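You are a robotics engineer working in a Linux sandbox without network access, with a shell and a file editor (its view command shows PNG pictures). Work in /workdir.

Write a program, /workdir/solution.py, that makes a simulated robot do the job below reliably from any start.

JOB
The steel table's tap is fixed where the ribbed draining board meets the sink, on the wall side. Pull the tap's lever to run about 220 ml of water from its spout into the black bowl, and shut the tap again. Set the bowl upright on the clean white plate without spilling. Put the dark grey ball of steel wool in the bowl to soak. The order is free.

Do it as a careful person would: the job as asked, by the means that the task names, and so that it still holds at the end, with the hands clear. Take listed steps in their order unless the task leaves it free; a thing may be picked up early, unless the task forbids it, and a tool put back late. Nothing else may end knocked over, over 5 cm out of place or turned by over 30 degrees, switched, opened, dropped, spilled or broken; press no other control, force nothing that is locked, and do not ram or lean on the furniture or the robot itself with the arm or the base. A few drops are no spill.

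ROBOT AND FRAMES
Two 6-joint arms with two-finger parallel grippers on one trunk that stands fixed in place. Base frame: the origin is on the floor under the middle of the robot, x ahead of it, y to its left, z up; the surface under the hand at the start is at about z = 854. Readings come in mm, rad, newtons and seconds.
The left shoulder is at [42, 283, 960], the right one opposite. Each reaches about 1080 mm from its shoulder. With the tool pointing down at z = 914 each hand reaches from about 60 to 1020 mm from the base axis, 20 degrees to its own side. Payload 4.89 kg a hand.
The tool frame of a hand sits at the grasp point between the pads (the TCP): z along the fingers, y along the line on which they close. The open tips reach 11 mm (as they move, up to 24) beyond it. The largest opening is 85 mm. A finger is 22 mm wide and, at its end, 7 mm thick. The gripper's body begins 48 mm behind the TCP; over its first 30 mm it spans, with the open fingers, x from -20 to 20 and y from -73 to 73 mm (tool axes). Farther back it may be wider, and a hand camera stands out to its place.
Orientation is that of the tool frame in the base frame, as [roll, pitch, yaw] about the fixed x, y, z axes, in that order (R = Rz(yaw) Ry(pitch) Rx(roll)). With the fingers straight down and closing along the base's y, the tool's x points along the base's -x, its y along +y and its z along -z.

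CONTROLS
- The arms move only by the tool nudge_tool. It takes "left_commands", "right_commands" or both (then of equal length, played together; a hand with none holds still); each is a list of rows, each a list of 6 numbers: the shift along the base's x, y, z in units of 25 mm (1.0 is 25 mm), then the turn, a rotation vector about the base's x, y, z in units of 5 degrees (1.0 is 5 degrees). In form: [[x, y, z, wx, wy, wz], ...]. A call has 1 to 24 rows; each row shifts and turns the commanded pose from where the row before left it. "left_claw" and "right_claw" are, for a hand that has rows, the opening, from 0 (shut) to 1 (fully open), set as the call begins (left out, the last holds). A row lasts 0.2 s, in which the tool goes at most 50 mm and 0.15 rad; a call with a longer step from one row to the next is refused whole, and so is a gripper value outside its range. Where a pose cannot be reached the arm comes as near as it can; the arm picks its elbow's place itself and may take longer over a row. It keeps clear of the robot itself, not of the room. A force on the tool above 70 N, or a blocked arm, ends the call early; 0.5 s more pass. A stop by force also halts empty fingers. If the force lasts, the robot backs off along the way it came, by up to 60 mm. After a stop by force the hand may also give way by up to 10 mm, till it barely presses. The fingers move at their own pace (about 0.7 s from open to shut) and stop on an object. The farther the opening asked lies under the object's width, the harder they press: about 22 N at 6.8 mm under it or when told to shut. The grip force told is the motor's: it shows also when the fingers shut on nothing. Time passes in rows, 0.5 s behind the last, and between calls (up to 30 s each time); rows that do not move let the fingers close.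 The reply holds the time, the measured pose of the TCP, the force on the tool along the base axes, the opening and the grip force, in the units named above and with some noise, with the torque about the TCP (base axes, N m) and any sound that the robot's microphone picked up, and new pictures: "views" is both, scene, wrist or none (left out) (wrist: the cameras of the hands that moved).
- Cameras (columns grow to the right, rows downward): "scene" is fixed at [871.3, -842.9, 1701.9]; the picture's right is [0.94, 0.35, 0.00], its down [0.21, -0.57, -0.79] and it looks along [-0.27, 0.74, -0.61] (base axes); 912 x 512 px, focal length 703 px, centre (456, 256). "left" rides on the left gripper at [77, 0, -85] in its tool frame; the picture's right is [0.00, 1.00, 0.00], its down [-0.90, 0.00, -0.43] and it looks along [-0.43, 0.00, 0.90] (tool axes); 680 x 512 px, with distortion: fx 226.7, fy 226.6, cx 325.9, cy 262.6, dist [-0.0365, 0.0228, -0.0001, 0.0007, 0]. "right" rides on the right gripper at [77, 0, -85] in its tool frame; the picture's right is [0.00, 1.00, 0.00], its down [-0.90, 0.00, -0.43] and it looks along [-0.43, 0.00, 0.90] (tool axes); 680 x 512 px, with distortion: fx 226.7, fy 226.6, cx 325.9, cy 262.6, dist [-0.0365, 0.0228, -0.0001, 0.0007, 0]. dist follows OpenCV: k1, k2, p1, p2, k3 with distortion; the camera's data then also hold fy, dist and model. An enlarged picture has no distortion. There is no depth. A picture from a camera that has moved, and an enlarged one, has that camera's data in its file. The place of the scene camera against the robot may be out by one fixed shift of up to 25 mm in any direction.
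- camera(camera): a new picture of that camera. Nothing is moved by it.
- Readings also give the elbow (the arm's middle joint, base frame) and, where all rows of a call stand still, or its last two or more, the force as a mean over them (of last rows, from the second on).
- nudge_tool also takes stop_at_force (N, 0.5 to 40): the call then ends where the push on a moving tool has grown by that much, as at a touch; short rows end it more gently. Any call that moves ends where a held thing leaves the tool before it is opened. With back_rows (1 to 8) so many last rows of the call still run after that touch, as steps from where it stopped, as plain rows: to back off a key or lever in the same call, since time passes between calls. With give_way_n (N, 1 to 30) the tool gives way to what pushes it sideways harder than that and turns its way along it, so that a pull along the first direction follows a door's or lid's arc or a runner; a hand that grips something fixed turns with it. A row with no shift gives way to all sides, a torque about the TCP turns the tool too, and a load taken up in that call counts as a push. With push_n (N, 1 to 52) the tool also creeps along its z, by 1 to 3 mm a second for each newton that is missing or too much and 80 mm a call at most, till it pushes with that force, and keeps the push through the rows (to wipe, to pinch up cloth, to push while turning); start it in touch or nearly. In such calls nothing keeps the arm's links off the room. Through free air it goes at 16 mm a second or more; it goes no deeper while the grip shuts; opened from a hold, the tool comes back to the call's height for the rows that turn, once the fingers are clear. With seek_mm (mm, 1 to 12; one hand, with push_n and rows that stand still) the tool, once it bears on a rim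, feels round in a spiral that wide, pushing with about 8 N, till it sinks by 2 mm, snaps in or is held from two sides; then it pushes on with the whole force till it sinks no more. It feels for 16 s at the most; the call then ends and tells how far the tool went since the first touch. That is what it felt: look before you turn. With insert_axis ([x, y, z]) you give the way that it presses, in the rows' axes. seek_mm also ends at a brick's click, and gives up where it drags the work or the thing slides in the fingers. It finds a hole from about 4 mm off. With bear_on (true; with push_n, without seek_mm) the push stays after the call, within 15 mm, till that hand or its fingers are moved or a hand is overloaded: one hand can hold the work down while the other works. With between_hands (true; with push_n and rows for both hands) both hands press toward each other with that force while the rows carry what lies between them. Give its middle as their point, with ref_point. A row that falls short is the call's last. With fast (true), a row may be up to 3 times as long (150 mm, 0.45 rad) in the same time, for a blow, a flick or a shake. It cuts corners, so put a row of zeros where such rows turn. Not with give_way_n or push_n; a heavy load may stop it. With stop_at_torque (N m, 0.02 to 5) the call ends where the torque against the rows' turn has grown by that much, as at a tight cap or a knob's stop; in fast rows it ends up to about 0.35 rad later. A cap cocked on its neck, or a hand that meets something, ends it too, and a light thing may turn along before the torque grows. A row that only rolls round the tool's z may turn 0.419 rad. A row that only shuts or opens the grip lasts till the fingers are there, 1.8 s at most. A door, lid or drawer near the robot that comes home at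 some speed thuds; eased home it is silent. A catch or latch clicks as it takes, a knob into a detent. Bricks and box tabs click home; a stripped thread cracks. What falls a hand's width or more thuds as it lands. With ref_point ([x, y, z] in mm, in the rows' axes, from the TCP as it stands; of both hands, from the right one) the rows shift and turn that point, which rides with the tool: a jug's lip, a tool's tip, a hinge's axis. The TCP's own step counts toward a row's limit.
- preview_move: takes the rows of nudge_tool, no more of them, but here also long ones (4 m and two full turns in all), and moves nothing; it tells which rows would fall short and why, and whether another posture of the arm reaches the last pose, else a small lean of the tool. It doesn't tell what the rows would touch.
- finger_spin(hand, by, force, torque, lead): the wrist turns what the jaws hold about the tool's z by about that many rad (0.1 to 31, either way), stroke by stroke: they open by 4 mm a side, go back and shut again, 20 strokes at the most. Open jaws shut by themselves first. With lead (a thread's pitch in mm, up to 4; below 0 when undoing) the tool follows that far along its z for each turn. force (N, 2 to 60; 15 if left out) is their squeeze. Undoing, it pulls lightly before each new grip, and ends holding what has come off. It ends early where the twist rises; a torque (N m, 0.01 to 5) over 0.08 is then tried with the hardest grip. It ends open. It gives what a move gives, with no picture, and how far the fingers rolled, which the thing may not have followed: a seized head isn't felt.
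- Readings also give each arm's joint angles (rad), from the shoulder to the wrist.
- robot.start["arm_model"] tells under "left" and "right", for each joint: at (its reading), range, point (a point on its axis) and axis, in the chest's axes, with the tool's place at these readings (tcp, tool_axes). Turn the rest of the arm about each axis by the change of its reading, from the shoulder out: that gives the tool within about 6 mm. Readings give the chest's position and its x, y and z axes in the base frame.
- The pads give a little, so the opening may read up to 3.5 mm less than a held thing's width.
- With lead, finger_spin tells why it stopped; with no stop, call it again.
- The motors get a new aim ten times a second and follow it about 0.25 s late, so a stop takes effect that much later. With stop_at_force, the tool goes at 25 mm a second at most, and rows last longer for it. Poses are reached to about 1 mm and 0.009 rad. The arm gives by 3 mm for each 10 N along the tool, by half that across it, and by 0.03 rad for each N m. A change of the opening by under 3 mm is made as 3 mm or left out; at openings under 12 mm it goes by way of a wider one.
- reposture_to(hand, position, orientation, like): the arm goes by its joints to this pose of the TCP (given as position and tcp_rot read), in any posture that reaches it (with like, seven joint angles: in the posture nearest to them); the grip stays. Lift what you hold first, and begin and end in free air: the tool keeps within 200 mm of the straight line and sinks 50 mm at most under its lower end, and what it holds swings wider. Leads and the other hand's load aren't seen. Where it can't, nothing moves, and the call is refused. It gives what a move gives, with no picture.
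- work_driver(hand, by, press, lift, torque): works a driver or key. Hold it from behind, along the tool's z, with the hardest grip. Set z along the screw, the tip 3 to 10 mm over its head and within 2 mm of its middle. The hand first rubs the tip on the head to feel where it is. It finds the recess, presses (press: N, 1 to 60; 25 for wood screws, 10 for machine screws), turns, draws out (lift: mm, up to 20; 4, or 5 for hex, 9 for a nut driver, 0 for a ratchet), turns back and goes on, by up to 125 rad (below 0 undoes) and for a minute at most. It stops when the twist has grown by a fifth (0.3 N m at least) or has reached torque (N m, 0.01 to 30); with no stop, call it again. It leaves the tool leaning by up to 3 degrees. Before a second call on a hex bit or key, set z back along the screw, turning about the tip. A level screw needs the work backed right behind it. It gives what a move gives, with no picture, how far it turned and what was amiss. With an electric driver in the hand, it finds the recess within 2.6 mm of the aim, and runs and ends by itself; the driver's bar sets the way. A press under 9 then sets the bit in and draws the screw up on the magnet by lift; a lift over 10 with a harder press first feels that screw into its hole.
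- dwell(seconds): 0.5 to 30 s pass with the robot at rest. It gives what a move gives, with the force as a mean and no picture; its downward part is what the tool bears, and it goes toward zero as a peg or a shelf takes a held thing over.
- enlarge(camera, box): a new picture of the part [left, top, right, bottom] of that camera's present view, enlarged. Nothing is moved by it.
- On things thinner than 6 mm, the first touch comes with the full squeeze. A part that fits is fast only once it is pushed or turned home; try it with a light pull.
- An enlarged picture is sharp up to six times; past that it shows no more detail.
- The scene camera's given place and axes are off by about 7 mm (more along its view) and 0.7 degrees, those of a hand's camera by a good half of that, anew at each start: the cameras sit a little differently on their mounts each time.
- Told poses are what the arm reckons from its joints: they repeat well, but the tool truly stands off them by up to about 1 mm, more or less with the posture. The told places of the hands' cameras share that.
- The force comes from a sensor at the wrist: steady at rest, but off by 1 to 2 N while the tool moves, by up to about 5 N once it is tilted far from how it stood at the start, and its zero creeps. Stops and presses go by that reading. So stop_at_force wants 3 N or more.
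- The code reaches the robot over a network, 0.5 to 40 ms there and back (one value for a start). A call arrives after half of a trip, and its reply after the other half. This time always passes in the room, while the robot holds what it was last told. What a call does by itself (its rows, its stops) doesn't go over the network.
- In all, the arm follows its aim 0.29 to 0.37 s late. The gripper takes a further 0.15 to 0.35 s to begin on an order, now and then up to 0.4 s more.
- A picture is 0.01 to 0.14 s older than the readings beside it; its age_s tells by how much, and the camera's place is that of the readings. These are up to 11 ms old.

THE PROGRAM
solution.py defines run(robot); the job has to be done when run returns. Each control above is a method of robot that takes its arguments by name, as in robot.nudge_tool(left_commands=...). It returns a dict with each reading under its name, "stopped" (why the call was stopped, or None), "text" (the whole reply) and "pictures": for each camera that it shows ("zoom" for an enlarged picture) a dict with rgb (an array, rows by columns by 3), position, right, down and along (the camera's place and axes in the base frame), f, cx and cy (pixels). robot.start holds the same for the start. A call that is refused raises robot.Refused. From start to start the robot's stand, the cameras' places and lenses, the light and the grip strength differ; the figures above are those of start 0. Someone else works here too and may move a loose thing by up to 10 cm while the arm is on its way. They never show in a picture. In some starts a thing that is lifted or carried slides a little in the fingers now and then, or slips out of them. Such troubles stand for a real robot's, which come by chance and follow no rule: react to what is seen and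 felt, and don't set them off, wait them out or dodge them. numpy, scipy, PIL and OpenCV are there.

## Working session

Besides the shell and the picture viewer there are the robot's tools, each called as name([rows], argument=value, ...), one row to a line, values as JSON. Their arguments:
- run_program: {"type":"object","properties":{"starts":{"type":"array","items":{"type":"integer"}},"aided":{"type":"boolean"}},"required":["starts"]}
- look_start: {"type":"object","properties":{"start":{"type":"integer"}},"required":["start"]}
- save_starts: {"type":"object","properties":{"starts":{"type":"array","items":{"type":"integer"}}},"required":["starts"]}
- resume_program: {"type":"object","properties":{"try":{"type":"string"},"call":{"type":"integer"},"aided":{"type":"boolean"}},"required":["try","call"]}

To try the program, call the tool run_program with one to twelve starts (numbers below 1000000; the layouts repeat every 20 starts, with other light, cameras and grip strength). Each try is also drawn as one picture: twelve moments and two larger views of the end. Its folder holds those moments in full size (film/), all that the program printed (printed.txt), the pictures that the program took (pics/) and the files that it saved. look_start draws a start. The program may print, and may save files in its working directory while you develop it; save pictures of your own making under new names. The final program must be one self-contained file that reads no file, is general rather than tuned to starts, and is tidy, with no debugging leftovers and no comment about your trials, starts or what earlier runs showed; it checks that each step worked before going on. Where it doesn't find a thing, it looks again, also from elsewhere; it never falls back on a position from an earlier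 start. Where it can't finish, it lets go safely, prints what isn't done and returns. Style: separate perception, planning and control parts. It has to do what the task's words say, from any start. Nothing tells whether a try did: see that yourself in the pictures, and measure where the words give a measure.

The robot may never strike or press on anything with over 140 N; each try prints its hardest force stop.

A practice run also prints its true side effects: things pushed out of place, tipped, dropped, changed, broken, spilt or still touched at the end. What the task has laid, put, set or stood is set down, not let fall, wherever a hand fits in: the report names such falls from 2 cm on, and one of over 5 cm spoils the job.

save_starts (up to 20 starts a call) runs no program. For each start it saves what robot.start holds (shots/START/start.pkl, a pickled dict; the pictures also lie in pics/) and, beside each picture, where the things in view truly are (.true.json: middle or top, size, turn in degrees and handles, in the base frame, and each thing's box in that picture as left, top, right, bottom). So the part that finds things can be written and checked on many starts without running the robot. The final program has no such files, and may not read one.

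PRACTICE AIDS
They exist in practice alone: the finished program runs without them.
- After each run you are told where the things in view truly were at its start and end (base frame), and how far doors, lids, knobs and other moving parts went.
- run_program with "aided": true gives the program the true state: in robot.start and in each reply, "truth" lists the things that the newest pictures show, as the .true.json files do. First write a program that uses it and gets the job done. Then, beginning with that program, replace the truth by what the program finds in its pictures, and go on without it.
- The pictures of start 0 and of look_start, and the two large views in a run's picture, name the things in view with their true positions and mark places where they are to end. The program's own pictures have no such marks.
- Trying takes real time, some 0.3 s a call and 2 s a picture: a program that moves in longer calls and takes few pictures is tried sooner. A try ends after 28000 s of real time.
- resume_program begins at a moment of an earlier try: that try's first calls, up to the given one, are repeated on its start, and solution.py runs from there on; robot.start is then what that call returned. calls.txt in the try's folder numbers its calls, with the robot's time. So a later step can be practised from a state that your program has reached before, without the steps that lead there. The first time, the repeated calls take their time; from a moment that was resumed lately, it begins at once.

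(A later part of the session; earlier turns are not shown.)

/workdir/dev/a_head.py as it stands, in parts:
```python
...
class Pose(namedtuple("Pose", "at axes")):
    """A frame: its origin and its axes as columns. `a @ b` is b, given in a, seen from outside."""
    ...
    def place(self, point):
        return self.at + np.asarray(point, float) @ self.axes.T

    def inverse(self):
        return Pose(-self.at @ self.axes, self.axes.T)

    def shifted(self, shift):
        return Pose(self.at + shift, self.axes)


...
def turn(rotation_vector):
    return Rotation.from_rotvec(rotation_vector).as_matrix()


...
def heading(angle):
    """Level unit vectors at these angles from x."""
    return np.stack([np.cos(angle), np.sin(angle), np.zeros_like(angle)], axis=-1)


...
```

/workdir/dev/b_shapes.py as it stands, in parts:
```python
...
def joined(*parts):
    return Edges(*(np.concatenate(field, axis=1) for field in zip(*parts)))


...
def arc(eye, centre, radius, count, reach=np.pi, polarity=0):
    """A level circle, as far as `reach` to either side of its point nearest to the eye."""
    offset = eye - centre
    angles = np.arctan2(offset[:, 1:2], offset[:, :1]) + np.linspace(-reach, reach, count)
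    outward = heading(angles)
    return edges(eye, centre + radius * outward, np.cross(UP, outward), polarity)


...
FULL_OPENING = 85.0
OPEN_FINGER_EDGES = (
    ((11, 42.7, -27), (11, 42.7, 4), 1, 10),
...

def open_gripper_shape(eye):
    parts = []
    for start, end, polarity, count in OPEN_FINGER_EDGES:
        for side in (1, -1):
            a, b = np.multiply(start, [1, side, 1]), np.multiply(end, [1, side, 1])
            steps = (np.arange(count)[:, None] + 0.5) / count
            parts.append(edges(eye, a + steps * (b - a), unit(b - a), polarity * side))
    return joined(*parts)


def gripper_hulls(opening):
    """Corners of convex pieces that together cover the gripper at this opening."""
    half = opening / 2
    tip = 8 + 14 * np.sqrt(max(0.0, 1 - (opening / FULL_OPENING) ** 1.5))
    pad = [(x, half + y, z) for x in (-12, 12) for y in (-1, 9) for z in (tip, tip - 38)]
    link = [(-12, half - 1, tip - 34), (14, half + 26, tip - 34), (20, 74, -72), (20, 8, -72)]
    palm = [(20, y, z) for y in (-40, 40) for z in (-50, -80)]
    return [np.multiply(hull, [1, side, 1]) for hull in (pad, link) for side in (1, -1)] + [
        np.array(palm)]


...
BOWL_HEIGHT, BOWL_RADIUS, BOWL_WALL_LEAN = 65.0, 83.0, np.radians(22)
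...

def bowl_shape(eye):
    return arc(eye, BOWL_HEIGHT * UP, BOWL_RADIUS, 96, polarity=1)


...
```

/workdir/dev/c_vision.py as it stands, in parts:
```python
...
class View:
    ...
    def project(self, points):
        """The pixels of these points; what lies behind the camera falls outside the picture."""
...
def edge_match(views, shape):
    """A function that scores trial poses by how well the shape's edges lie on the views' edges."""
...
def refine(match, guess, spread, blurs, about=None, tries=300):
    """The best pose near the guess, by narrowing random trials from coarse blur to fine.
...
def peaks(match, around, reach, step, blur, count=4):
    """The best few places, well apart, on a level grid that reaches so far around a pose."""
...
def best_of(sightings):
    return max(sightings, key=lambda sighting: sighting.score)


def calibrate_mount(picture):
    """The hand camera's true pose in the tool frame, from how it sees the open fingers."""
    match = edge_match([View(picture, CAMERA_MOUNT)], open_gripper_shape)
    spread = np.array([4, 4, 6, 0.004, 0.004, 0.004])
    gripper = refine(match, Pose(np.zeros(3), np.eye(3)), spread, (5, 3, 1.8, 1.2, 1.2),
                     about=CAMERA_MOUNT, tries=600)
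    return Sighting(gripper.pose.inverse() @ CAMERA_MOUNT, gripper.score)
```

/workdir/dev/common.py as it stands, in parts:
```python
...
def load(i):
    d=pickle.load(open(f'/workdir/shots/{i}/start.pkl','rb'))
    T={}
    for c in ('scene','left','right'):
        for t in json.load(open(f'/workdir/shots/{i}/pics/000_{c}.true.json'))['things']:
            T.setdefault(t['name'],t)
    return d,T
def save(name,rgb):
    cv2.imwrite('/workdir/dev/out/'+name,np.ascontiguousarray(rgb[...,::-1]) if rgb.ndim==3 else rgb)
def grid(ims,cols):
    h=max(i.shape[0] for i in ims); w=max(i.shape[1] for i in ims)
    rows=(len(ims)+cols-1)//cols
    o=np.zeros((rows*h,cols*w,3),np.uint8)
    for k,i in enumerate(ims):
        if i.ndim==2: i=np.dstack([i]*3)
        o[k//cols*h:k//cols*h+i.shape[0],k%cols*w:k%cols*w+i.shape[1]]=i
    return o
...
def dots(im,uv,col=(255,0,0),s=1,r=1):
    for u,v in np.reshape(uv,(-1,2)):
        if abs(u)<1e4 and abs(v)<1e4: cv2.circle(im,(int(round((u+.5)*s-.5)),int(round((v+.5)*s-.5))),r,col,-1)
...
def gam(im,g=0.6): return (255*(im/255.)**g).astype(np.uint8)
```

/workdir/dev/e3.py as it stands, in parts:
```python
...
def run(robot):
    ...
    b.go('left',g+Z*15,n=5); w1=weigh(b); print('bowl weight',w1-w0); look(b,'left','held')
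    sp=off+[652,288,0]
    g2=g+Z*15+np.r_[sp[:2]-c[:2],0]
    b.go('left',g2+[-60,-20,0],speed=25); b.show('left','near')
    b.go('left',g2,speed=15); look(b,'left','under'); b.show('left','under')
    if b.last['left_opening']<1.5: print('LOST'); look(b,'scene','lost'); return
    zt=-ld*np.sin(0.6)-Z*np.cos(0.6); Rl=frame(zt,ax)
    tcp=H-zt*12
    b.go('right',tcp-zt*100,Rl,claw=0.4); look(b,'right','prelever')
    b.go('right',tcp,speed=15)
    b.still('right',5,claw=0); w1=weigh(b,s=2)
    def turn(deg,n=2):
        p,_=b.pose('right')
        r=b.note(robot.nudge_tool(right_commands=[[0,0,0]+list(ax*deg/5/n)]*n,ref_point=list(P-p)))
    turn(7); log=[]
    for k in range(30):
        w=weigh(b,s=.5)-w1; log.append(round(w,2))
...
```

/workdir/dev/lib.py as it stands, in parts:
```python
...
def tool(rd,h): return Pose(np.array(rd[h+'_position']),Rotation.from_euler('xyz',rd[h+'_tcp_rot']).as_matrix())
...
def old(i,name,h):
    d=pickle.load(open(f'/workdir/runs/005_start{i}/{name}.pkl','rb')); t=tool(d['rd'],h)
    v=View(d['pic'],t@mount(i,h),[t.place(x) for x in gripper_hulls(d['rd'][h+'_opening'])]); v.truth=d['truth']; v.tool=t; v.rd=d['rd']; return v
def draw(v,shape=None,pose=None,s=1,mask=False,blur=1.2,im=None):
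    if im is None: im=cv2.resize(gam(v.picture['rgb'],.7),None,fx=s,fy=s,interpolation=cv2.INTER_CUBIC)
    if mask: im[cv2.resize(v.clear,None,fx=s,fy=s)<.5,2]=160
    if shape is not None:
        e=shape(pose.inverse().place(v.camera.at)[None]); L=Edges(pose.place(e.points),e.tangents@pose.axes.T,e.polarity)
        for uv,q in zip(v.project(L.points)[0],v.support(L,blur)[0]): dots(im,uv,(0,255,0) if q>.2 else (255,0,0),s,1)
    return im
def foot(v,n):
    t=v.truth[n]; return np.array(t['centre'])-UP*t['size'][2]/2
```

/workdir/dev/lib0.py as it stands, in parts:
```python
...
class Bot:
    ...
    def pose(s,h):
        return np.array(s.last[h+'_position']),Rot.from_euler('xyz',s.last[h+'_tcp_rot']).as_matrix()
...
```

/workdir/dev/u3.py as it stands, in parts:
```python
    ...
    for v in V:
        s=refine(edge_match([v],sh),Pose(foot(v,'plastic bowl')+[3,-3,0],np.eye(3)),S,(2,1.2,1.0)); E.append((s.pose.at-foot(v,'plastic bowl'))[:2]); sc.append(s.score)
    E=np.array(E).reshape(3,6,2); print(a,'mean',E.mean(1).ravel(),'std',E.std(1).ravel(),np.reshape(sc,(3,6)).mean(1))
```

```bash
cd /workdir/dev; cat > u4.py <<'EOF'
from lib import *
def sh(eye): return joined(arc(eye,65*UP,83,72),arc(eye,65*UP,80.2,28,reach=1.5,polarity=1))
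def shf(eye): return joined(sh(eye),arc(eye,3*UP,36.5,24))
ims=[]
for i in range(2,8):
    a=old(i,'bowl_at','left'); rel=a.tool.inverse()@Pose(foot(a,'plastic bowl'),np.eye(3))
    for n in ('held','under','full','over0','set'):
        try: v=old(i,n,'left')
        except FileNotFoundError: continue
        if i==7 and n not in('held','under'): continue
        out=f'{i} {n:6}'
        for shape in (sh,shf) if n in('held','under') else (sh,):
            t0=time.time(); m=edge_match([v],shape)
            c=[refine(m,(v.tool@rel).shifted(v.tool.axes[:,2]*dz),np.array([3,1.5,4,.04,.04,.02]),(2.5,1.6,1.2),about=v.tool) for dz in (0,7,14,21)]
            s=best_of(c); ce=s.pose.place(UP*32.5); tr=v.truth['plastic bowl']
            out+=f" | err {(ce-tr['centre']).round(1)} tilt {np.degrees(np.arccos(s.pose.axes[2,2])):.1f}/{tr['tilt']} rim {v.tool.inverse().place(s.pose.place(rel.inverse().place([0,0,-6]))).round(1)} {[round(k.score,2) for k in c]}"
        print(out)
        if i in(4,5): ims.append(draw(v,sh,s.pose,2)[220:760,170:700])
save('a.png',grid(ims,5)[::1,::1])
EOF
time python3 u4.py
```

```text
2 held   | err [0.8 2.1 0.7] tilt 1.1/0 rim [-3.6  1.1 -6.4] [0.3, 0.29, 0.29, 0.29] | err [ 2.5  1.1 -0.9] tilt 1.1/0 rim [-3.7  0.6 -3.5] [0.31, 0.31, 0.31, 0.29]
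2 under  | err [ 12.2  -4.7 -10.2] tilt 3.7/0 rim [-4.3 -2.9 12.8] [0.22, 0.23, 0.24, 0.24] | err [ 5.6 -0.3 -3.1] tilt 1.5/0 rim [-3.6 -0.8  0.3] [0.25, 0.25, 0.25, 0.25]
2 full   | err [10.  -3.  -9.8] tilt 3.4/0 rim [-4.3 -1.7 10.9] [0.22, 0.22, 0.24, 0.24]
2 over0  | err [ 5.3  0.8 -4.1] tilt 1.2/0 rim [-4.6  0.4  1.1] [0.27, 0.27, 0.27, 0.26]
2 set    | err [ 2.9  1.7 -2.2] tilt 0.9/0 rim [-4.3  1.  -2.5] [0.28, 0.28, 0.27, 0.24]
3 held   | err [ 3.   0.8 -2.5] tilt 0.6/1 rim [-4.5  0.7 -2.8] [0.31, 0.33, 0.32, 0.32] | err [ 5.2 -0.2 -3.6] tilt 0.5/1 rim [-4.2 -0.7 -0.4] [0.3, 0.3, 0.3, 0.3]
3 under  | err [ 2.8  2.4 -2.4] tilt 0.2/1 rim [-4.5  0.8 -3.9] [0.23, 0.23, 0.22, 0.21] | err [ 3.8  2.1 -3. ] tilt 0.2/1 rim [-4.7  0.4 -2.6] [0.24, 0.24, 0.24, 0.23]
3 full   | err [ 8.5 -1.3 -8. ] tilt 1.3/1 rim [-5.1 -1.7  6.4] [0.19, 0.2, 0.2, 0.15]
3 over0  | err [ 3.5  2.  -2.6] tilt 0.5/1 rim [-4.8  0.9 -2.1] [0.24, 0.24, 0.24, 0.24]
3 set    | err [ 8.7 -1.4 -5.3] tilt 0.5/1 rim [-5.  -3.3  2.9] [0.26, 0.28, 0.24, 0.27]
4 held   | err [ 2.8  0.6 -2.9] tilt 1.2/1 rim [-4.3  1.1  3.2] [0.24, 0.28, 0.27, 0.28] | err [ 4.2 -0.1 -3.5] tilt 1.2/1 rim [-3.8  0.2  4.7] [0.29, 0.29, 0.29, 0.29]
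4 under  | err [ 9.2 -2.9 -7. ] tilt 2.7/1 rim [-3.7 -1.6 11.5] [0.24, 0.24, 0.24, 0.24] | err [ 3.7  0.4 -1.8] tilt 1.2/1 rim [-3.4  0.4  2.2] [0.26, 0.26, 0.26, 0.25]
4 full   | err [-1.6  5.5  3.7] tilt 2.2/1 rim [-4.9  1.9 -8.3] [0.22, 0.21, 0.21, 0.21]
4 over0  | err [ 3.5  1.3 -1.8] tilt 1.1/1 rim [-4.2  1.2  2.9] [0.24, 0.24, 0.24, 0.24]
4 set    | err [ 7.2 -1.1 -4.7] tilt 2.4/1 rim [-3.6 -0.2  7.9] [0.26, 0.26, 0.26, 0.26]
5 held   | err [ 3.1  2.4 -0.6] tilt 0.8/1 rim [-4.7  0.8 -4.5] [0.3, 0.3, 0.3, 0.3] | err [ 3.4  2.2 -0.8] tilt 0.8/1 rim [-4.7  0.7 -4. ] [0.31, 0.31, 0.31, 0.29]
5 under  | err [ 8.6 -1.  -5.8] tilt 2.2/1 rim [-4.8 -2.4  7.4] [0.23, 0.22, 0.23, 0.22] | err [ 3.4  2.  -1.5] tilt 0.9/1 rim [-5.1  0.2 -0.3] [0.25, 0.25, 0.25, 0.22]
5 full   | err [ 3.1  3.6 -0.4] tilt 1.7/2 rim [-6.4 -0.2 -4.1] [0.21, 0.21, 0.19, 0.18]
5 over0  | err [ 6.3  0.4 -4.1] tilt 2.3/2 rim [-4.8 -0.5  7.9] [0.25, 0.25, 0.27, 0.26]
5 set    | err [ 5.4  1.7 -2.3] tilt 2.0/2 rim [-5.7 -0.7  3.9] [0.29, 0.29, 0.26, 0.29]
6 held   | err [ 1.8  1.5 -1.1] tilt 0.4/1 rim [-3.9  1.1 -4.5] [0.29, 0.29, 0.29, 0.28] | err [ 4.4  0.2 -2.7] tilt 0.9/1 rim [-3.8 -0.5 -1.4] [0.3, 0.3, 0.3, 0.3]
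6 under  | err [ 4.1 -0.2 -3.4] tilt 1.2/1 rim [-4.6  0.9 -0. ] [0.23, 0.23, 0.23, 0.23] | err [ 3.9  0.3 -2.5] tilt 0.8/1 rim [-4.3  0.8 -1.2] [0.25, 0.25, 0.24, 0.24]
6 full   | err [2.  2.6 0.3] tilt 2.0/1 rim [-5.6 -0.  -7. ] [0.22, 0.2, 0.2, 0.19]
6 over0  | err [ 4.3  1.  -2.3] tilt 1.4/1 rim [-4.4  0.4 -1.6] [0.25, 0.25, 0.25, 0.25]
6 set    | err [ 4.8  1.3 -3. ] tilt 0.4/0 rim [-4.7 -0.5 -1.6] [0.26, 0.26, 0.25, 0.25]
7 held   | err [11.2 -3.1 -7.7] tilt 1.9/1 rim [-4.8 -3.5  6.8] [0.3, 0.31, 0.31, 0.31] | err [ 5.5 -0.  -3.6] tilt 0.3/1 rim [-4.2 -0.7 -1.2] [0.31, 0.31, 0.31, 0.3]
7 under  | err [ 1.8  3.  -1.2] tilt 2.5/4 rim [-2.5  1.7  7.2] [0.22, 0.21, 0.22, 0.22] | err [ 3.3  1.8 -2.8] tilt 2.9/4 rim [-2.6  0.9  9.9] [0.23, 0.24, 0.24, 0.24]
real	0m18.456s
user	0m18.209s
sys	0m0.354s
```

```bash
cd /workdir/dev; cat > u5.py <<'EOF'
from lib import *
G=[]
for i in range(20):
    for h in ('left','right'):
        s=calibrate_mount(load(i)[0]['pictures'][h]); G.append((CAMERA_MOUNT@s.pose.inverse(),s.score,CAMERA_MOUNT.inverse()@s.pose))
X=np.array([np.r_[g[2].at,np.degrees(Rotation.from_matrix(g[2].axes).as_rotvec())] for g in G]); print(X.mean(0),X.std(0),np.sort([g[1] for g in G])[[0,1,20]])
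g=Pose(np.mean([g[0].at for g in G],0),Rotation.from_matrix([g[0].axes for g in G]).mean().as_matrix()); print(g.at,np.degrees(Rotation.from_matrix(g.axes).as_rotvec()))
for a,b,p,n in OPEN_FINGER_EDGES:
    f=lambda q: tuple(((g.place(q)+g.place(np.multiply(q,[1,-1,1]))*[1,-1,1])/2).round(1).tolist())
    print('    (%s, %s, %d, %d),'%(f(a),f(b),p,n))
# told mount
T=[]
for i in range(20):
    d=load(i)[0]
    for h in ('left','right'):
        p=d['pictures'][h]; c=tool(d,h).inverse()@Pose(p['position'],np.column_stack([p['right'],p['down'],p['along']])); c=CAMERA_MOUNT.inverse()@c
        T.append(np.r_[c.at,np.degrees(Rotation.from_matrix(c.axes).as_rotvec()),p['f'],p['cx'],p['cy']])
print(np.mean(T,0),np.std(T,0))
EOF
time python3 u5.py
```

```text
[ 0.39  1.45  1.54  0.1   0.09 -0.04] [2.22 2.39 4.3  0.22 0.3  0.24] [0.4  0.42 0.57]
[ 1.83 -0.58 -0.91] [ 0.07 -0.1   0.08]
    ((12.9, 42.7, -27.9), (12.8, 42.7, 3.1), 1, 10),
    ((12.9, 48.0, -27.9), (12.8, 48.0, 3.1), 0, 4),
    ((12.9, 43.0, -29.5), (12.9, 47.5, -29.5), -1, 3),
    ((12.8, 43.0, 4.2), (12.8, 48.0, 4.2), 0, 2),
    ((-9.1, 42.4, -26.9), (-9.2, 42.4, 5.1), -1, 10),
    ((21.4, 29.8, -49.6), (21.4, 18.5, -62.4), 0, 8),
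    ((19.4, 6.6, -54.5), (19.4, 13.0, -54.5), -1, 5),
    ((19.4, 0.0, -56.1), (19.4, 6.6, -54.5), -1, 4),
    ((21.4, 46.5, -43.9), (21.4, 37.7, -55.6), 0, 4),
[ -0.08   0.07   0.29  -0.02  -0.01   0.02 226.7  325.9  262.6 ] [0.79 0.72 0.72 0.05 0.06 0.05 0.   0.   0.  ]
real	0m13.143s
user	0m12.668s
sys	0m0.527s
```

```bash
cd /workdir/dev; python3 - <<'EOF'
s=open('b_shapes.py').read()
i=s.index("OPEN_FINGER_EDGES = ("); j=s.index("def open_gripper_shape")
s=s[:i]+'''OPEN_FINGER_EDGES = (  # from, to, polarity and number of points, on the gripper's +y side
    ((12.9, 42.7, -27.9), (12.9, 42.7, 3.1), 1, 10),
    ((12.9, 48.0, -27.9), (12.9, 48.0, 3.1), 0, 4),
    ((12.9, 43.0, -29.5), (12.9, 47.5, -29.5), -1, 3),
    ((12.9, 43.0, 4.2), (12.9, 48.0, 4.2), 0, 2),
    ((-9.1, 42.4, -26.9), (-9.1, 42.4, 5.1), -1, 10),
    ((21.4, 29.8, -49.6), (21.4, 18.5, -62.4), 0, 8),
    ((21.4, 46.5, -43.9), (21.4, 37.7, -55.6), 0, 4),
    ((19.4, 6.6, -54.5), (19.4, 13.0, -54.5), -1, 5),
    ((19.4, 0.0, -56.1), (19.4, 6.6, -54.5), -1, 4),
)


'''+s[j:]
s=s.replace("(14, half + 26, tip - 34), (20, 74, -72)","(14, half + 20, tip - 34), (20, 74, -72)")
s=s.replace('''def bowl_shape(eye):
    return arc(eye, BOWL_HEIGHT * UP, BOWL_RADIUS, 96, polarity=1)
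''','''def rim_shape(eye):
    return joined(arc(eye, BOWL_HEIGHT * UP, BOWL_RADIUS, 72),
                  arc(eye, BOWL_HEIGHT * UP, BOWL_RADIUS - 2.8, 28, reach=1.5, polarity=1))


def empty_bowl_shape(eye):
    return joined(rim_shape(eye), arc(eye, 3 * UP, 36.5, 28))
''')
open('b_shapes.py','w').write(s)
EOF
cat > u4.py <<'EOF'
from lib import *
ims=[]; E={}
for i in range(2,8):
    a=old(i,'bowl_at','left'); rel=a.tool.inverse()@Pose(foot(a,'plastic bowl'),np.eye(3))
    for n in ('held','under','full','over0','set'):
        try: v=old(i,n,'left')
        except FileNotFoundError: continue
        if i==7 and n not in('held','under'): continue
        out=f'{i} {n:6}'; tr=v.truth['plastic bowl']; d=rel.axes.T@(v.tool.inverse().place(tr['centre'])-rel.place(UP*32.5))
        out+=f' true {(rel.axes@d).round(1)}'
        for k,sp in enumerate(([2,.6,6,.012,.025,.005],)):
            t0=time.time(); m=edge_match([v],rim_shape)
            c=[refine(m,(v.tool@rel).shifted(v.tool.axes[:,2]*dz),np.array(sp),(2,1.4,1.0),about=v.tool) for dz in (0,10,20)]
            s=best_of(c); ce=s.pose.place(UP*32.5); E.setdefault(k,[]).append(ce-tr['centre'])
            out+=f" | err {(ce-tr['centre']).round(1)} tilt {np.degrees(np.arccos(s.pose.axes[2,2])):.1f}/{tr['tilt']} rim {v.tool.inverse().place(s.pose.place(rel.inverse().place([0,0,-6]))).round(1)} {[round(k.score,2) for k in c]}"
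        print(out)
        if i in(2,4): ims.append(draw(v,rim_shape,s.pose,2)[220:760,170:700])
for k in E: print(np.mean(E[k],0),np.std(E[k],0))
save('a.png',grid(ims[:3]+ims[5:8],3))
EOF
time python3 u4.py
```

```text
2 held   true [-3.8  0.9  0.1] | err [ 2.7 -1.8 -2. ] tilt 0.9/0 rim [-3.  -0.2 -1.6] [0.29, 0.29, 0.3]
2 under  true [-3.4  1.4  0.1] | err [ 4.1 -1.7 -2.3] tilt 1.3/0 rim [-3.  -0.4 -0.7] [0.22, 0.22, 0.22]
2 full   true [-3.2  0.5  0. ] | err [ 2.9 -0.8 -3.2] tilt 1.2/0 rim [-3.4  0.3 -0.7] [0.22, 0.22, 0.14]
2 over0  true [-2.7  1.5  0.3] | err [ 3.8 -0.6 -2.9] tilt 1.0/0 rim [-3.9  0.3 -0.5] [0.25, 0.27, 0.27]
2 set    true [-3.1  1.1  0.1] | err [ 3.2 -1.1 -2.5] tilt 1.4/0 rim [-2.9 -0.1 -1.3] [0.28, 0.28, 0.28]
3 held   true [-3.4  2.2  0.5] | err [ 2.6 -1.1 -2.1] tilt 0.5/1 rim [-3.9  0.3 -2.6] [0.33, 0.33, 0.33]
3 under  true [-2.7  1.6 -0.1] | err [ 2.   0.7 -1.9] tilt 0.1/1 rim [-3.9  0.5 -4.2] [0.23, 0.23, 0.21]
3 full   true [-3.   1.8  0.8] | err [ 4.4 -1.2 -4.6] tilt 0.3/1 rim [-4.3 -0.5  0.8] [0.19, 0.2, 0.18]
3 over0  true [-3.   2.2  1.1] | err [ 2.3  0.7 -1.3] tilt 0.3/1 rim [-3.9  0.5 -3.8] [0.24, 0.24, 0.24]
3 set    true [-3.6  2.5  1. ] | err [ 3.7 -1.  -2.6] tilt 0.6/1 rim [-4.6 -0.3 -1.5] [0.26, 0.26, 0.26]
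4 held   true [-3.   0.9  4.4] | err [ 2.  -1.1 -2.1] tilt 1.0/1 rim [-3.3  0.6  2.4] [0.28, 0.28, 0.28]
4 under  true [-3.4  1.5  4.1] | err [ 5.2 -3.  -3.9] tilt 1.6/1 rim [-2.7 -0.7  6.1] [0.24, 0.24, 0.24]
4 full   true [-2.6  1.5  4.7] | err [ 1.7  0.8 -0.1] tilt 1.5/1 rim [-5.   0.1 -1.3] [0.21, 0.21, 0.19]
4 over0  true [-3.   1.7  5.2] | err [ 5.4 -2.6 -3.8] tilt 1.8/1 rim [-3.1 -0.6  6.9] [0.24, 0.23, 0.24]
4 set    true [-2.5  2.   4.5] | err [ 4.5 -0.8 -1.6] tilt 1.2/1 rim [-4.3 -0.5  2.5] [0.26, 0.26, 0.27]
5 held   true [-3.3  1.5 -0.1] | err [1.5 1.1 0.5] tilt 0.8/1 rim [-4.   0.9 -5.8] [0.3, 0.3, 0.29]
5 under  true [-3.1  0.7  2.6] | err [0.9 1.3 0.4] tilt 0.4/1 rim [-4.5  0.7 -3.3] [0.22, 0.22, 0.22]
5 full   true [-2.7  1.5  2.3] | err [ 4.1 -0.2 -2.4] tilt 0.5/2 rim [-4.3 -0.3  0.6] [0.19, 0.19, 0.19]
5 over0  true [-1.9  1.2  6.4] | err [ 3.5 -0.4 -2.1] tilt 1.9/2 rim [-4.4  0.   4.7] [0.27, 0.27, 0.27]
5 set    true [-2.   1.2  5.5] | err [ 4.   0.3 -1.4] tilt 2.0/2 rim [-5.7 -0.6  2.9] [0.29, 0.29, 0.29]
6 held   true [-3.4  1.3 -0. ] | err [ 0.7 -0.1 -0.4] tilt 0.5/1 rim [-3.1  0.9 -5.2] [0.29, 0.28, 0.28]
6 under  true [-3.7  1.9  0.2] | err [ 2.5 -1.5 -2. ] tilt 0.9/1 rim [-3.9  0.9 -1.9] [0.23, 0.23, 0.22]
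6 full   true [-3.6  2.1  0.7] | err [ 4.  -1.8 -2.7] tilt 0.5/1 rim [-3.2 -0.2 -0.3] [0.18, 0.19, 0.19]
6 over0  true [-4.   1.9  0.2] | err [ 2.9 -0.5 -1.4] tilt 1.3/1 rim [-3.6  0.4 -2.7] [0.25, 0.25, 0.24]
6 set    true [-3.   1.4 -0.1] | err [ 3.4 -0.2 -2.1] tilt 0.3/0 rim [-4.3 -0.5 -2.7] [0.26, 0.26, 0.26]
7 held   true [-3.   1.8 -0.9] | err [ 3.2 -1.1 -2.6] tilt 0.7/1 rim [-4.1  0.4 -2.5] [0.3, 0.3, 0.3]
7 under  true [ 2.3  0.7 11.4] | err [ 2.3  0.5 -1.6] tilt 2.2/4 rim [-1.7  0.6  8.6] [0.22, 0.22, 0.22]
[ 3.1  -0.63 -2.03] [1.18 1.06 1.17]
real	0m11.492s
user	0m11.226s
sys	0m0.320s
```

View /workdir/dev/out/a.png

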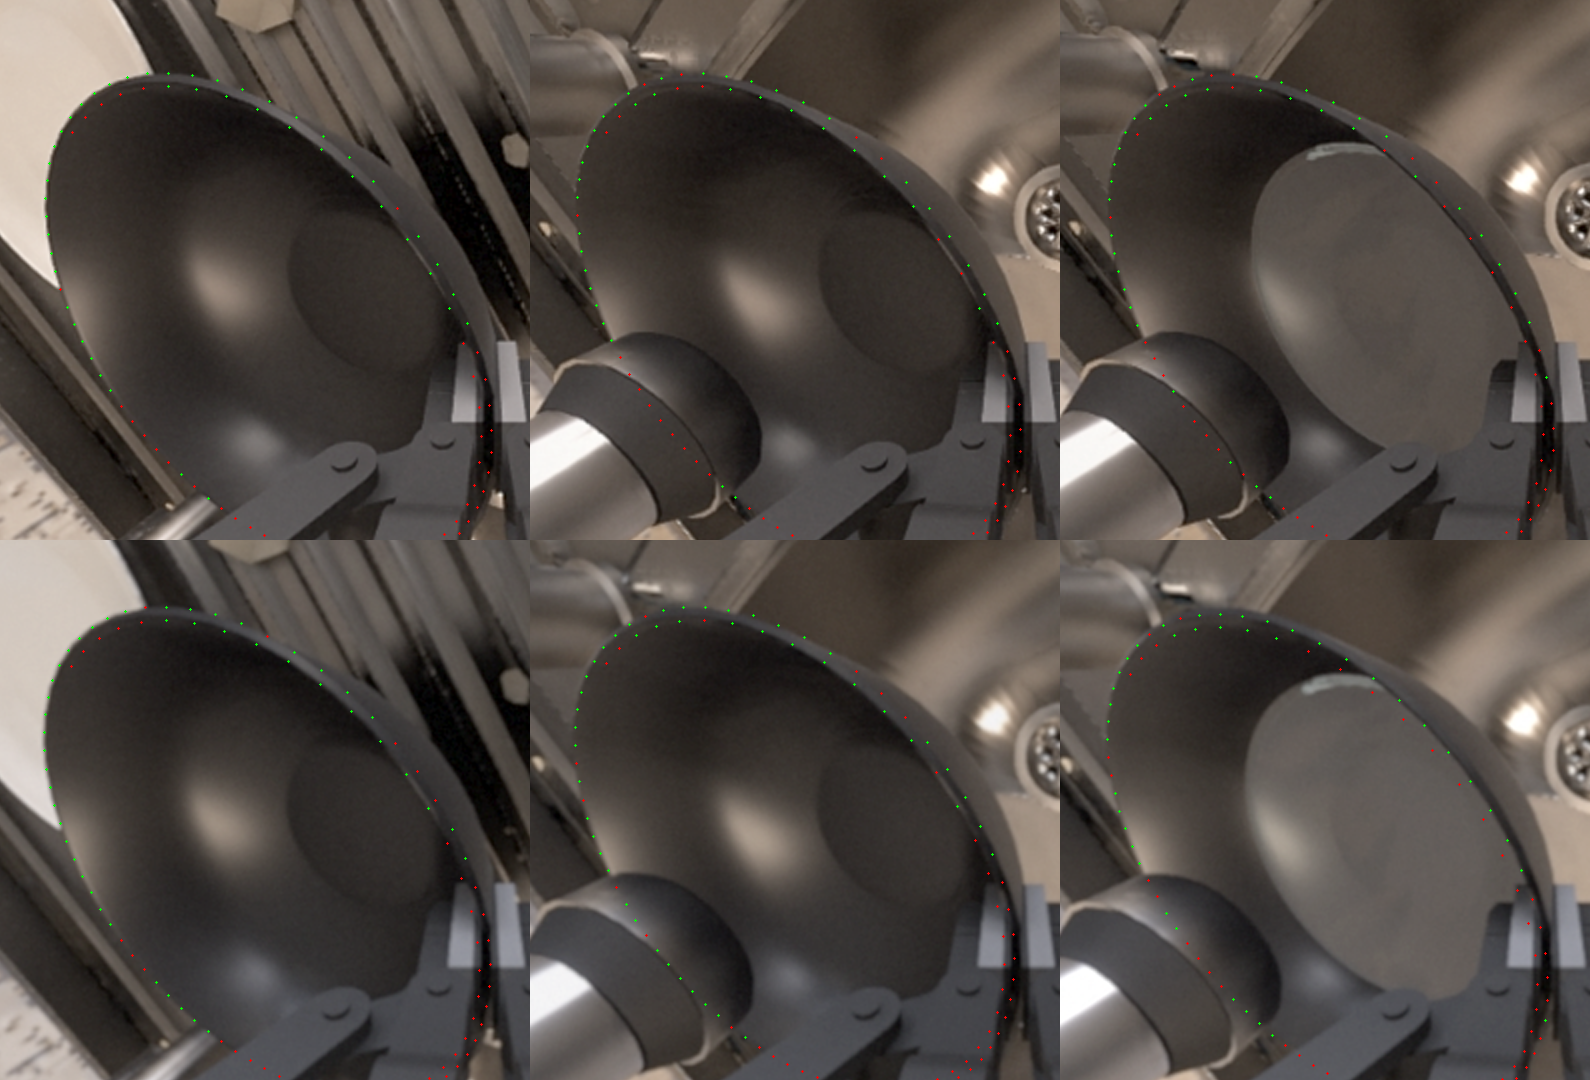

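```bash
cd /workdir/dev; sed -i 's/arc(eye, BOWL_HEIGHT \* UP, BOWL_RADIUS, 72)/arc(eye, BOWL_HEIGHT * UP, BOWL_RADIUS - 1.0, 72)/; s/BOWL_RADIUS - 2.8, 28/BOWL_RADIUS - 3.6, 28/' b_shapes.py; python3 u4.py | tail -1; cat > u6.py <<'EOF'
from lib import *
ims=[]
for i in range(2,8):
    V=[old(i,'tilt_'+h,h) for h in ('left','right')]
    T=np.array([759.7,139.1,854])+np.array(load(i)[1]['plastic bowl']['centre'])-[560,50,887]
    m=edge_match(V,tap_shape); t0=time.time()
    c=[]
    for yaw in (-.25,-.125,0,.125,.25):
        c+=peaks(m,Pose(np.array([800,0,854.]),turn(UP*yaw)),(250,400),8,2.5,count=2)
    t1=time.time()
    c=sorted([refine(m,p,np.array([6,6,0,0,0,.05]),(2,1.2),tries=150) for p in c],key=lambda s:-s.score)
    s=c[0]; sec=max([k.score for k in c if np.linalg.norm(k.pose.at-s.pose.at)>15]+[0])
    v=old(i,'prelever','right') 
    z=refine(edge_match([v],mixer_shape),s.pose,np.array([4,4,0,0,0,.01]),(2,1.2,1))
    print(i,(s.pose.at-T).round(1),np.degrees(s.pose.axes[1,0]).round(1),round(s.score,2),round(sec,2),'t',round(t1-t0,1),round(time.time()-t1,1),'pre',(z.pose.at-T).round(1),round(z.score,2))
    if i in (2,5): ims+=[draw(v,tap_shape,s.pose) for v in V]+[draw(v,mixer_shape,z.pose)]
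save('a.png',grid(ims,3))
EOF
time python3 u6.py
```

```text
[ 2.86 -1.32 -1.72] [1.12 1.21 1.41]
2 [-6.4 -2.   0. ] 0.8 0.23 0.11 t 2.9 1.4 pre [-4.2 -2.6  0. ] 0.29
3 [-3.4  1.   0. ] 0.7 0.21 0.14 t 2.9 1.4 pre [-5.  -2.9  0. ] 0.31
4 [-0.8 -2.6  0. ] 0.1 0.26 0.18 t 2.8 1.4 pre [ 0.1 -0.6  0. ] 0.32
5 [-0.2 -1.7  0. ] 0.4 0.29 0.18 t 2.8 1.4 pre [-2.1 -2.1  0. ] 0.34
6 [-6.  -2.8  0. ] 0.0 0.21 0.13 t 2.9 1.4 pre [-4.5 -3.7  0. ] 0.28
7 [-11.3   0.3   0. ] 1.8 0.26 0.17 t 3.0 1.3 pre [-3.7 -1.4  0. ] 0.3
real	0m30.352s
user	0m28.403s
sys	0m2.357s
```

View /workdir/dev/out/a.png

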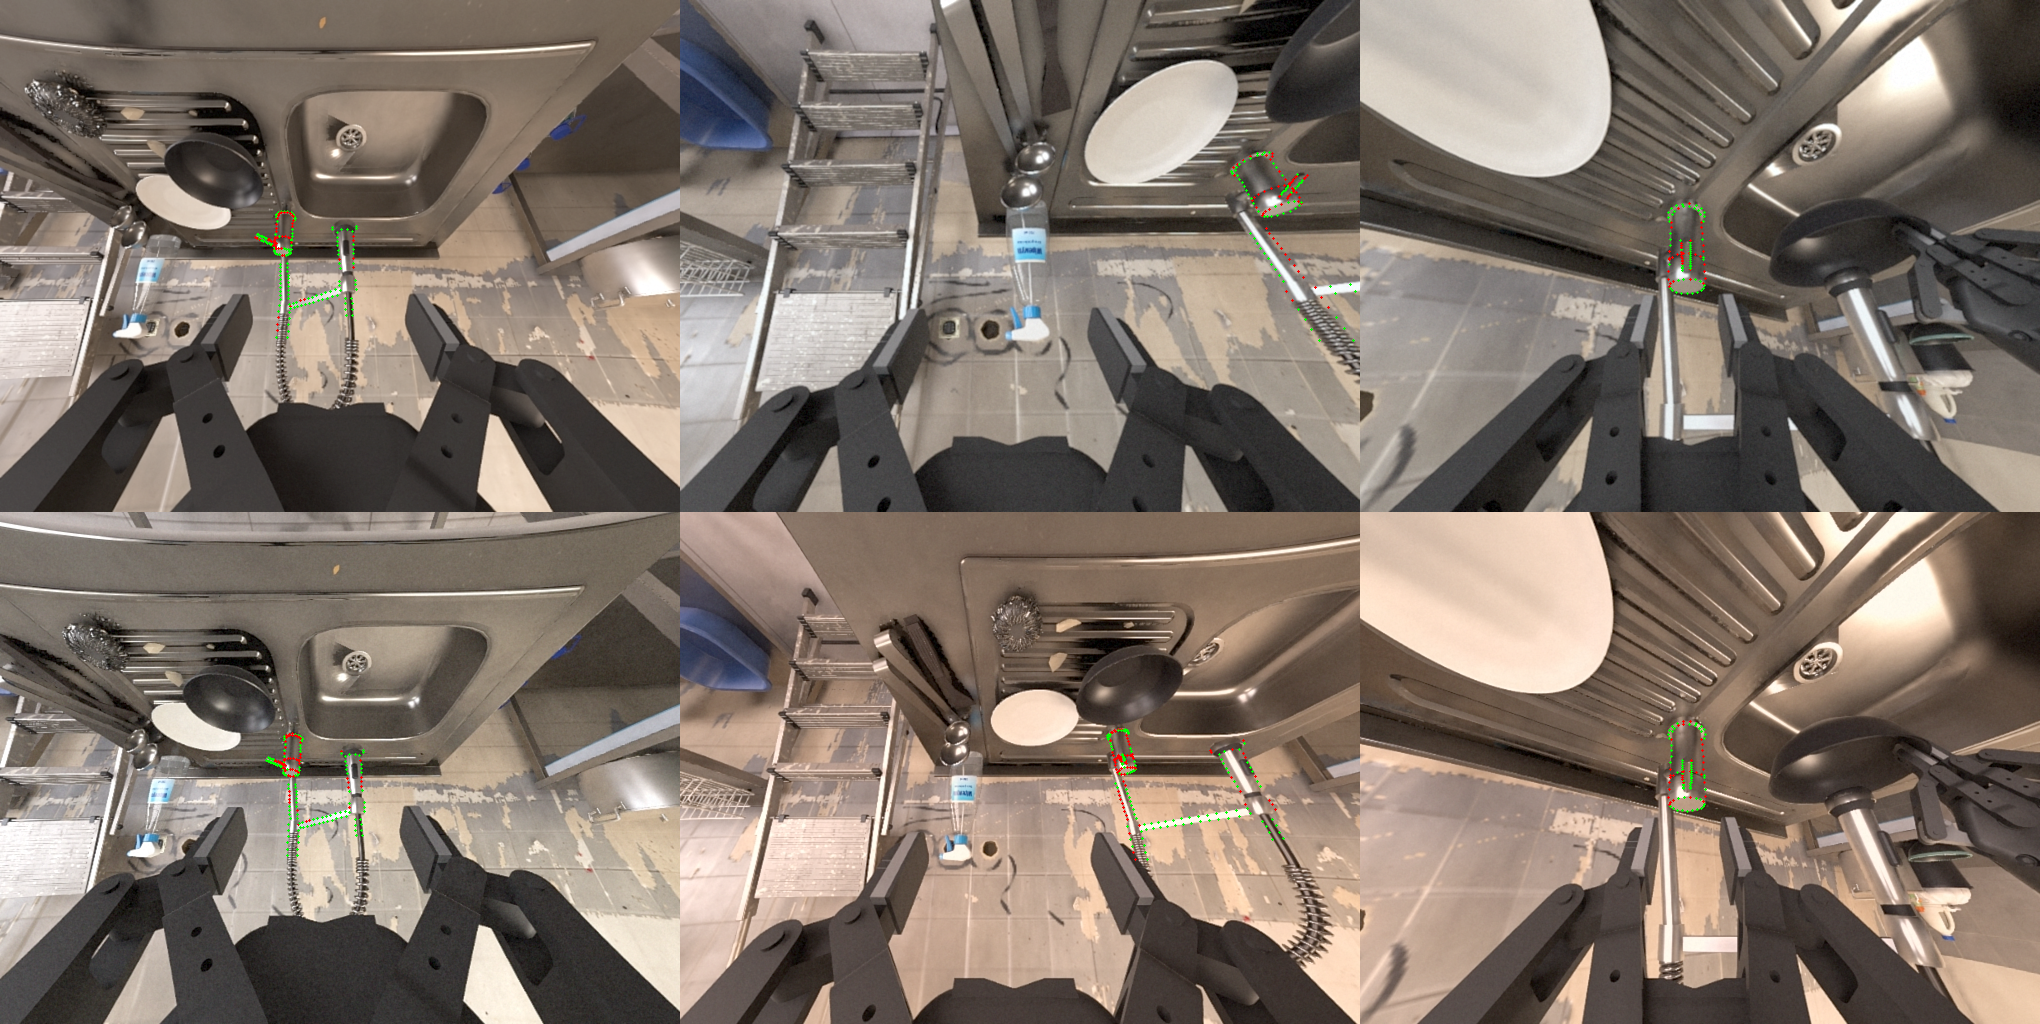

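```bash
cd /workdir/dev; cat > u7.py <<'EOF'
from lib import *
for i in range(20):
    d,T=load(i); off=np.array(T['plastic bowl']['centre'])-[560,50,887]
    print(i,off[:2],'L',np.array(d['left_position']).round(),'R',np.array(d['right_position']).round(),np.array(d['left_tcp_rot']).round(1),np.array(d['right_tcp_rot']).round(1))
ims=[]
for name in ('board','wool_far0','wool_near0','end'):
  for i in (2,3,4,5,6):
    v=old(i,name,'right'); f=foot(v,'steel scourer'); uv=v.project(f+UP*18+37*heading(np.linspace(0,6.3,30))); c=(uv.min(0)+uv.max(0))/2; r=(uv.max(0)-uv.min(0)).max()*.8
    im=gam(v.picture['rgb'],.7).copy()
    M=np.array([[160/r,0,160-c[0]*160/r],[0,160/r,160-c[1]*160/r]]); im=cv2.warpAffine(im,M,(320,320),flags=cv2.INTER_CUBIC)
    dots(im,np.r_[uv,v.project(f[None]+UP*33)]@M[:,:2].T+M[:,2],(255,0,0),1,1); ims.append(im)
save('a.png',grid(ims,5))
EOF
python3 u7.py
```

```text
0 [0. 0.] L [ 513.  225. 1225.] R [ 452. -145. 1203.] [ 3.1  0.  -3.1] [3.1 0.  3.1]
1 [ 150. -150.] L [ 458.  126. 1188.] R [ 460. -319. 1232.] [-3.1  0.  -3.1] [ 3.1 -0.  -3.1]
2 [   0. -200.] L [ 385.   50. 1204.] R [ 577. -521. 1189.] [3.1 0.  3.1] [3.1 0.  3.1]
3 [  50. -200.] L [ 540.  149. 1154.] R [ 514. -320. 1180.] [-3.1  0.   3.1] [-3.1  0.   3.1]
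4 [  50. -150.] L [ 461.  111. 1213.] R [ 483. -284. 1175.] [-3.1  0.  -3.1] [-3.1  0.  -3.1]
5 [ 100. -100.] L [ 457.  127. 1194.] R [ 499. -255. 1196.] [-3.1  0.  -3.1] [-3.1  0.   3.1]
6 [ 50. -50.] L [ 514.  224. 1151.] R [ 535. -167. 1136.] [-3.1  0.   3.1] [-3.1  0.  -3.1]
7 [ 100. -150.] L [ 375.  100. 1238.] R [ 498. -257. 1209.] [ 3.1  0.  -3.1] [-3.1  0.  -3.1]
8 [0. 0.] L [ 519.  317. 1145.] R [ 455. -133. 1188.] [-3.1  0.   3.1] [ 3.1 -0.   3.1]
9 [ 150. -150.] L [ 466.   91. 1193.] R [ 598. -421. 1130.] [ 3.1  0.  -3.1] [ 3.1 -0.   3.1]
10 [   0. -200.] L [ 547.  124. 1144.] R [ 544. -482. 1178.] [-3.1  0.  -3.1] [ 3.1 -0.  -3.1]
11 [  50. -200.] L [ 383.   66. 1211.] R [ 554. -463. 1216.] [-3.1  0.  -3.1] [ 3.1 -0.  -3.1]
12 [  50. -150.] L [ 534.  171. 1145.] R [ 637. -369. 1142.] [3.1 0.  3.1] [-3.1  0.   3.1]
13 [ 100. -100.] L [ 459.  122. 1188.] R [ 489. -272. 1136.] [ 3.1  0.  -3.1] [ 3.1  0.  -3.1]
14 [ 50. -50.] L [ 566.  227. 1181.] R [ 503. -247. 1195.] [ 3.1  0.  -3.1] [ 3.1  0.  -3.1]
15 [ 100. -150.] L [ 457.  125. 1219.] R [ 543. -345. 1197.] [ 3.1  0.  -3.1] [3.1 0.  3.1]
16 [  50. -150.] L [ 531.  182. 1142.] R [ 465. -314. 1189.] [ 3.1  0.  -3.1] [-3.1  0.  -3.1]
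17 [ 100. -100.] L [ 528.  189. 1191.] R [ 443. -170. 1221.] [-3.1  0.  -3.1] [3.1 0.  3.1]
18 [ 50. -50.] L [ 496.  262. 1217.] R [ 522. -202. 1194.] [ 3.1  0.  -3.1] [-3.1  0.  -3.1]
19 [ 100. -150.] L [ 467.   82. 1154.] R [ 590. -422. 1161.] [-3.1  0.   3.1] [-3.1  0.  -3.1]
```

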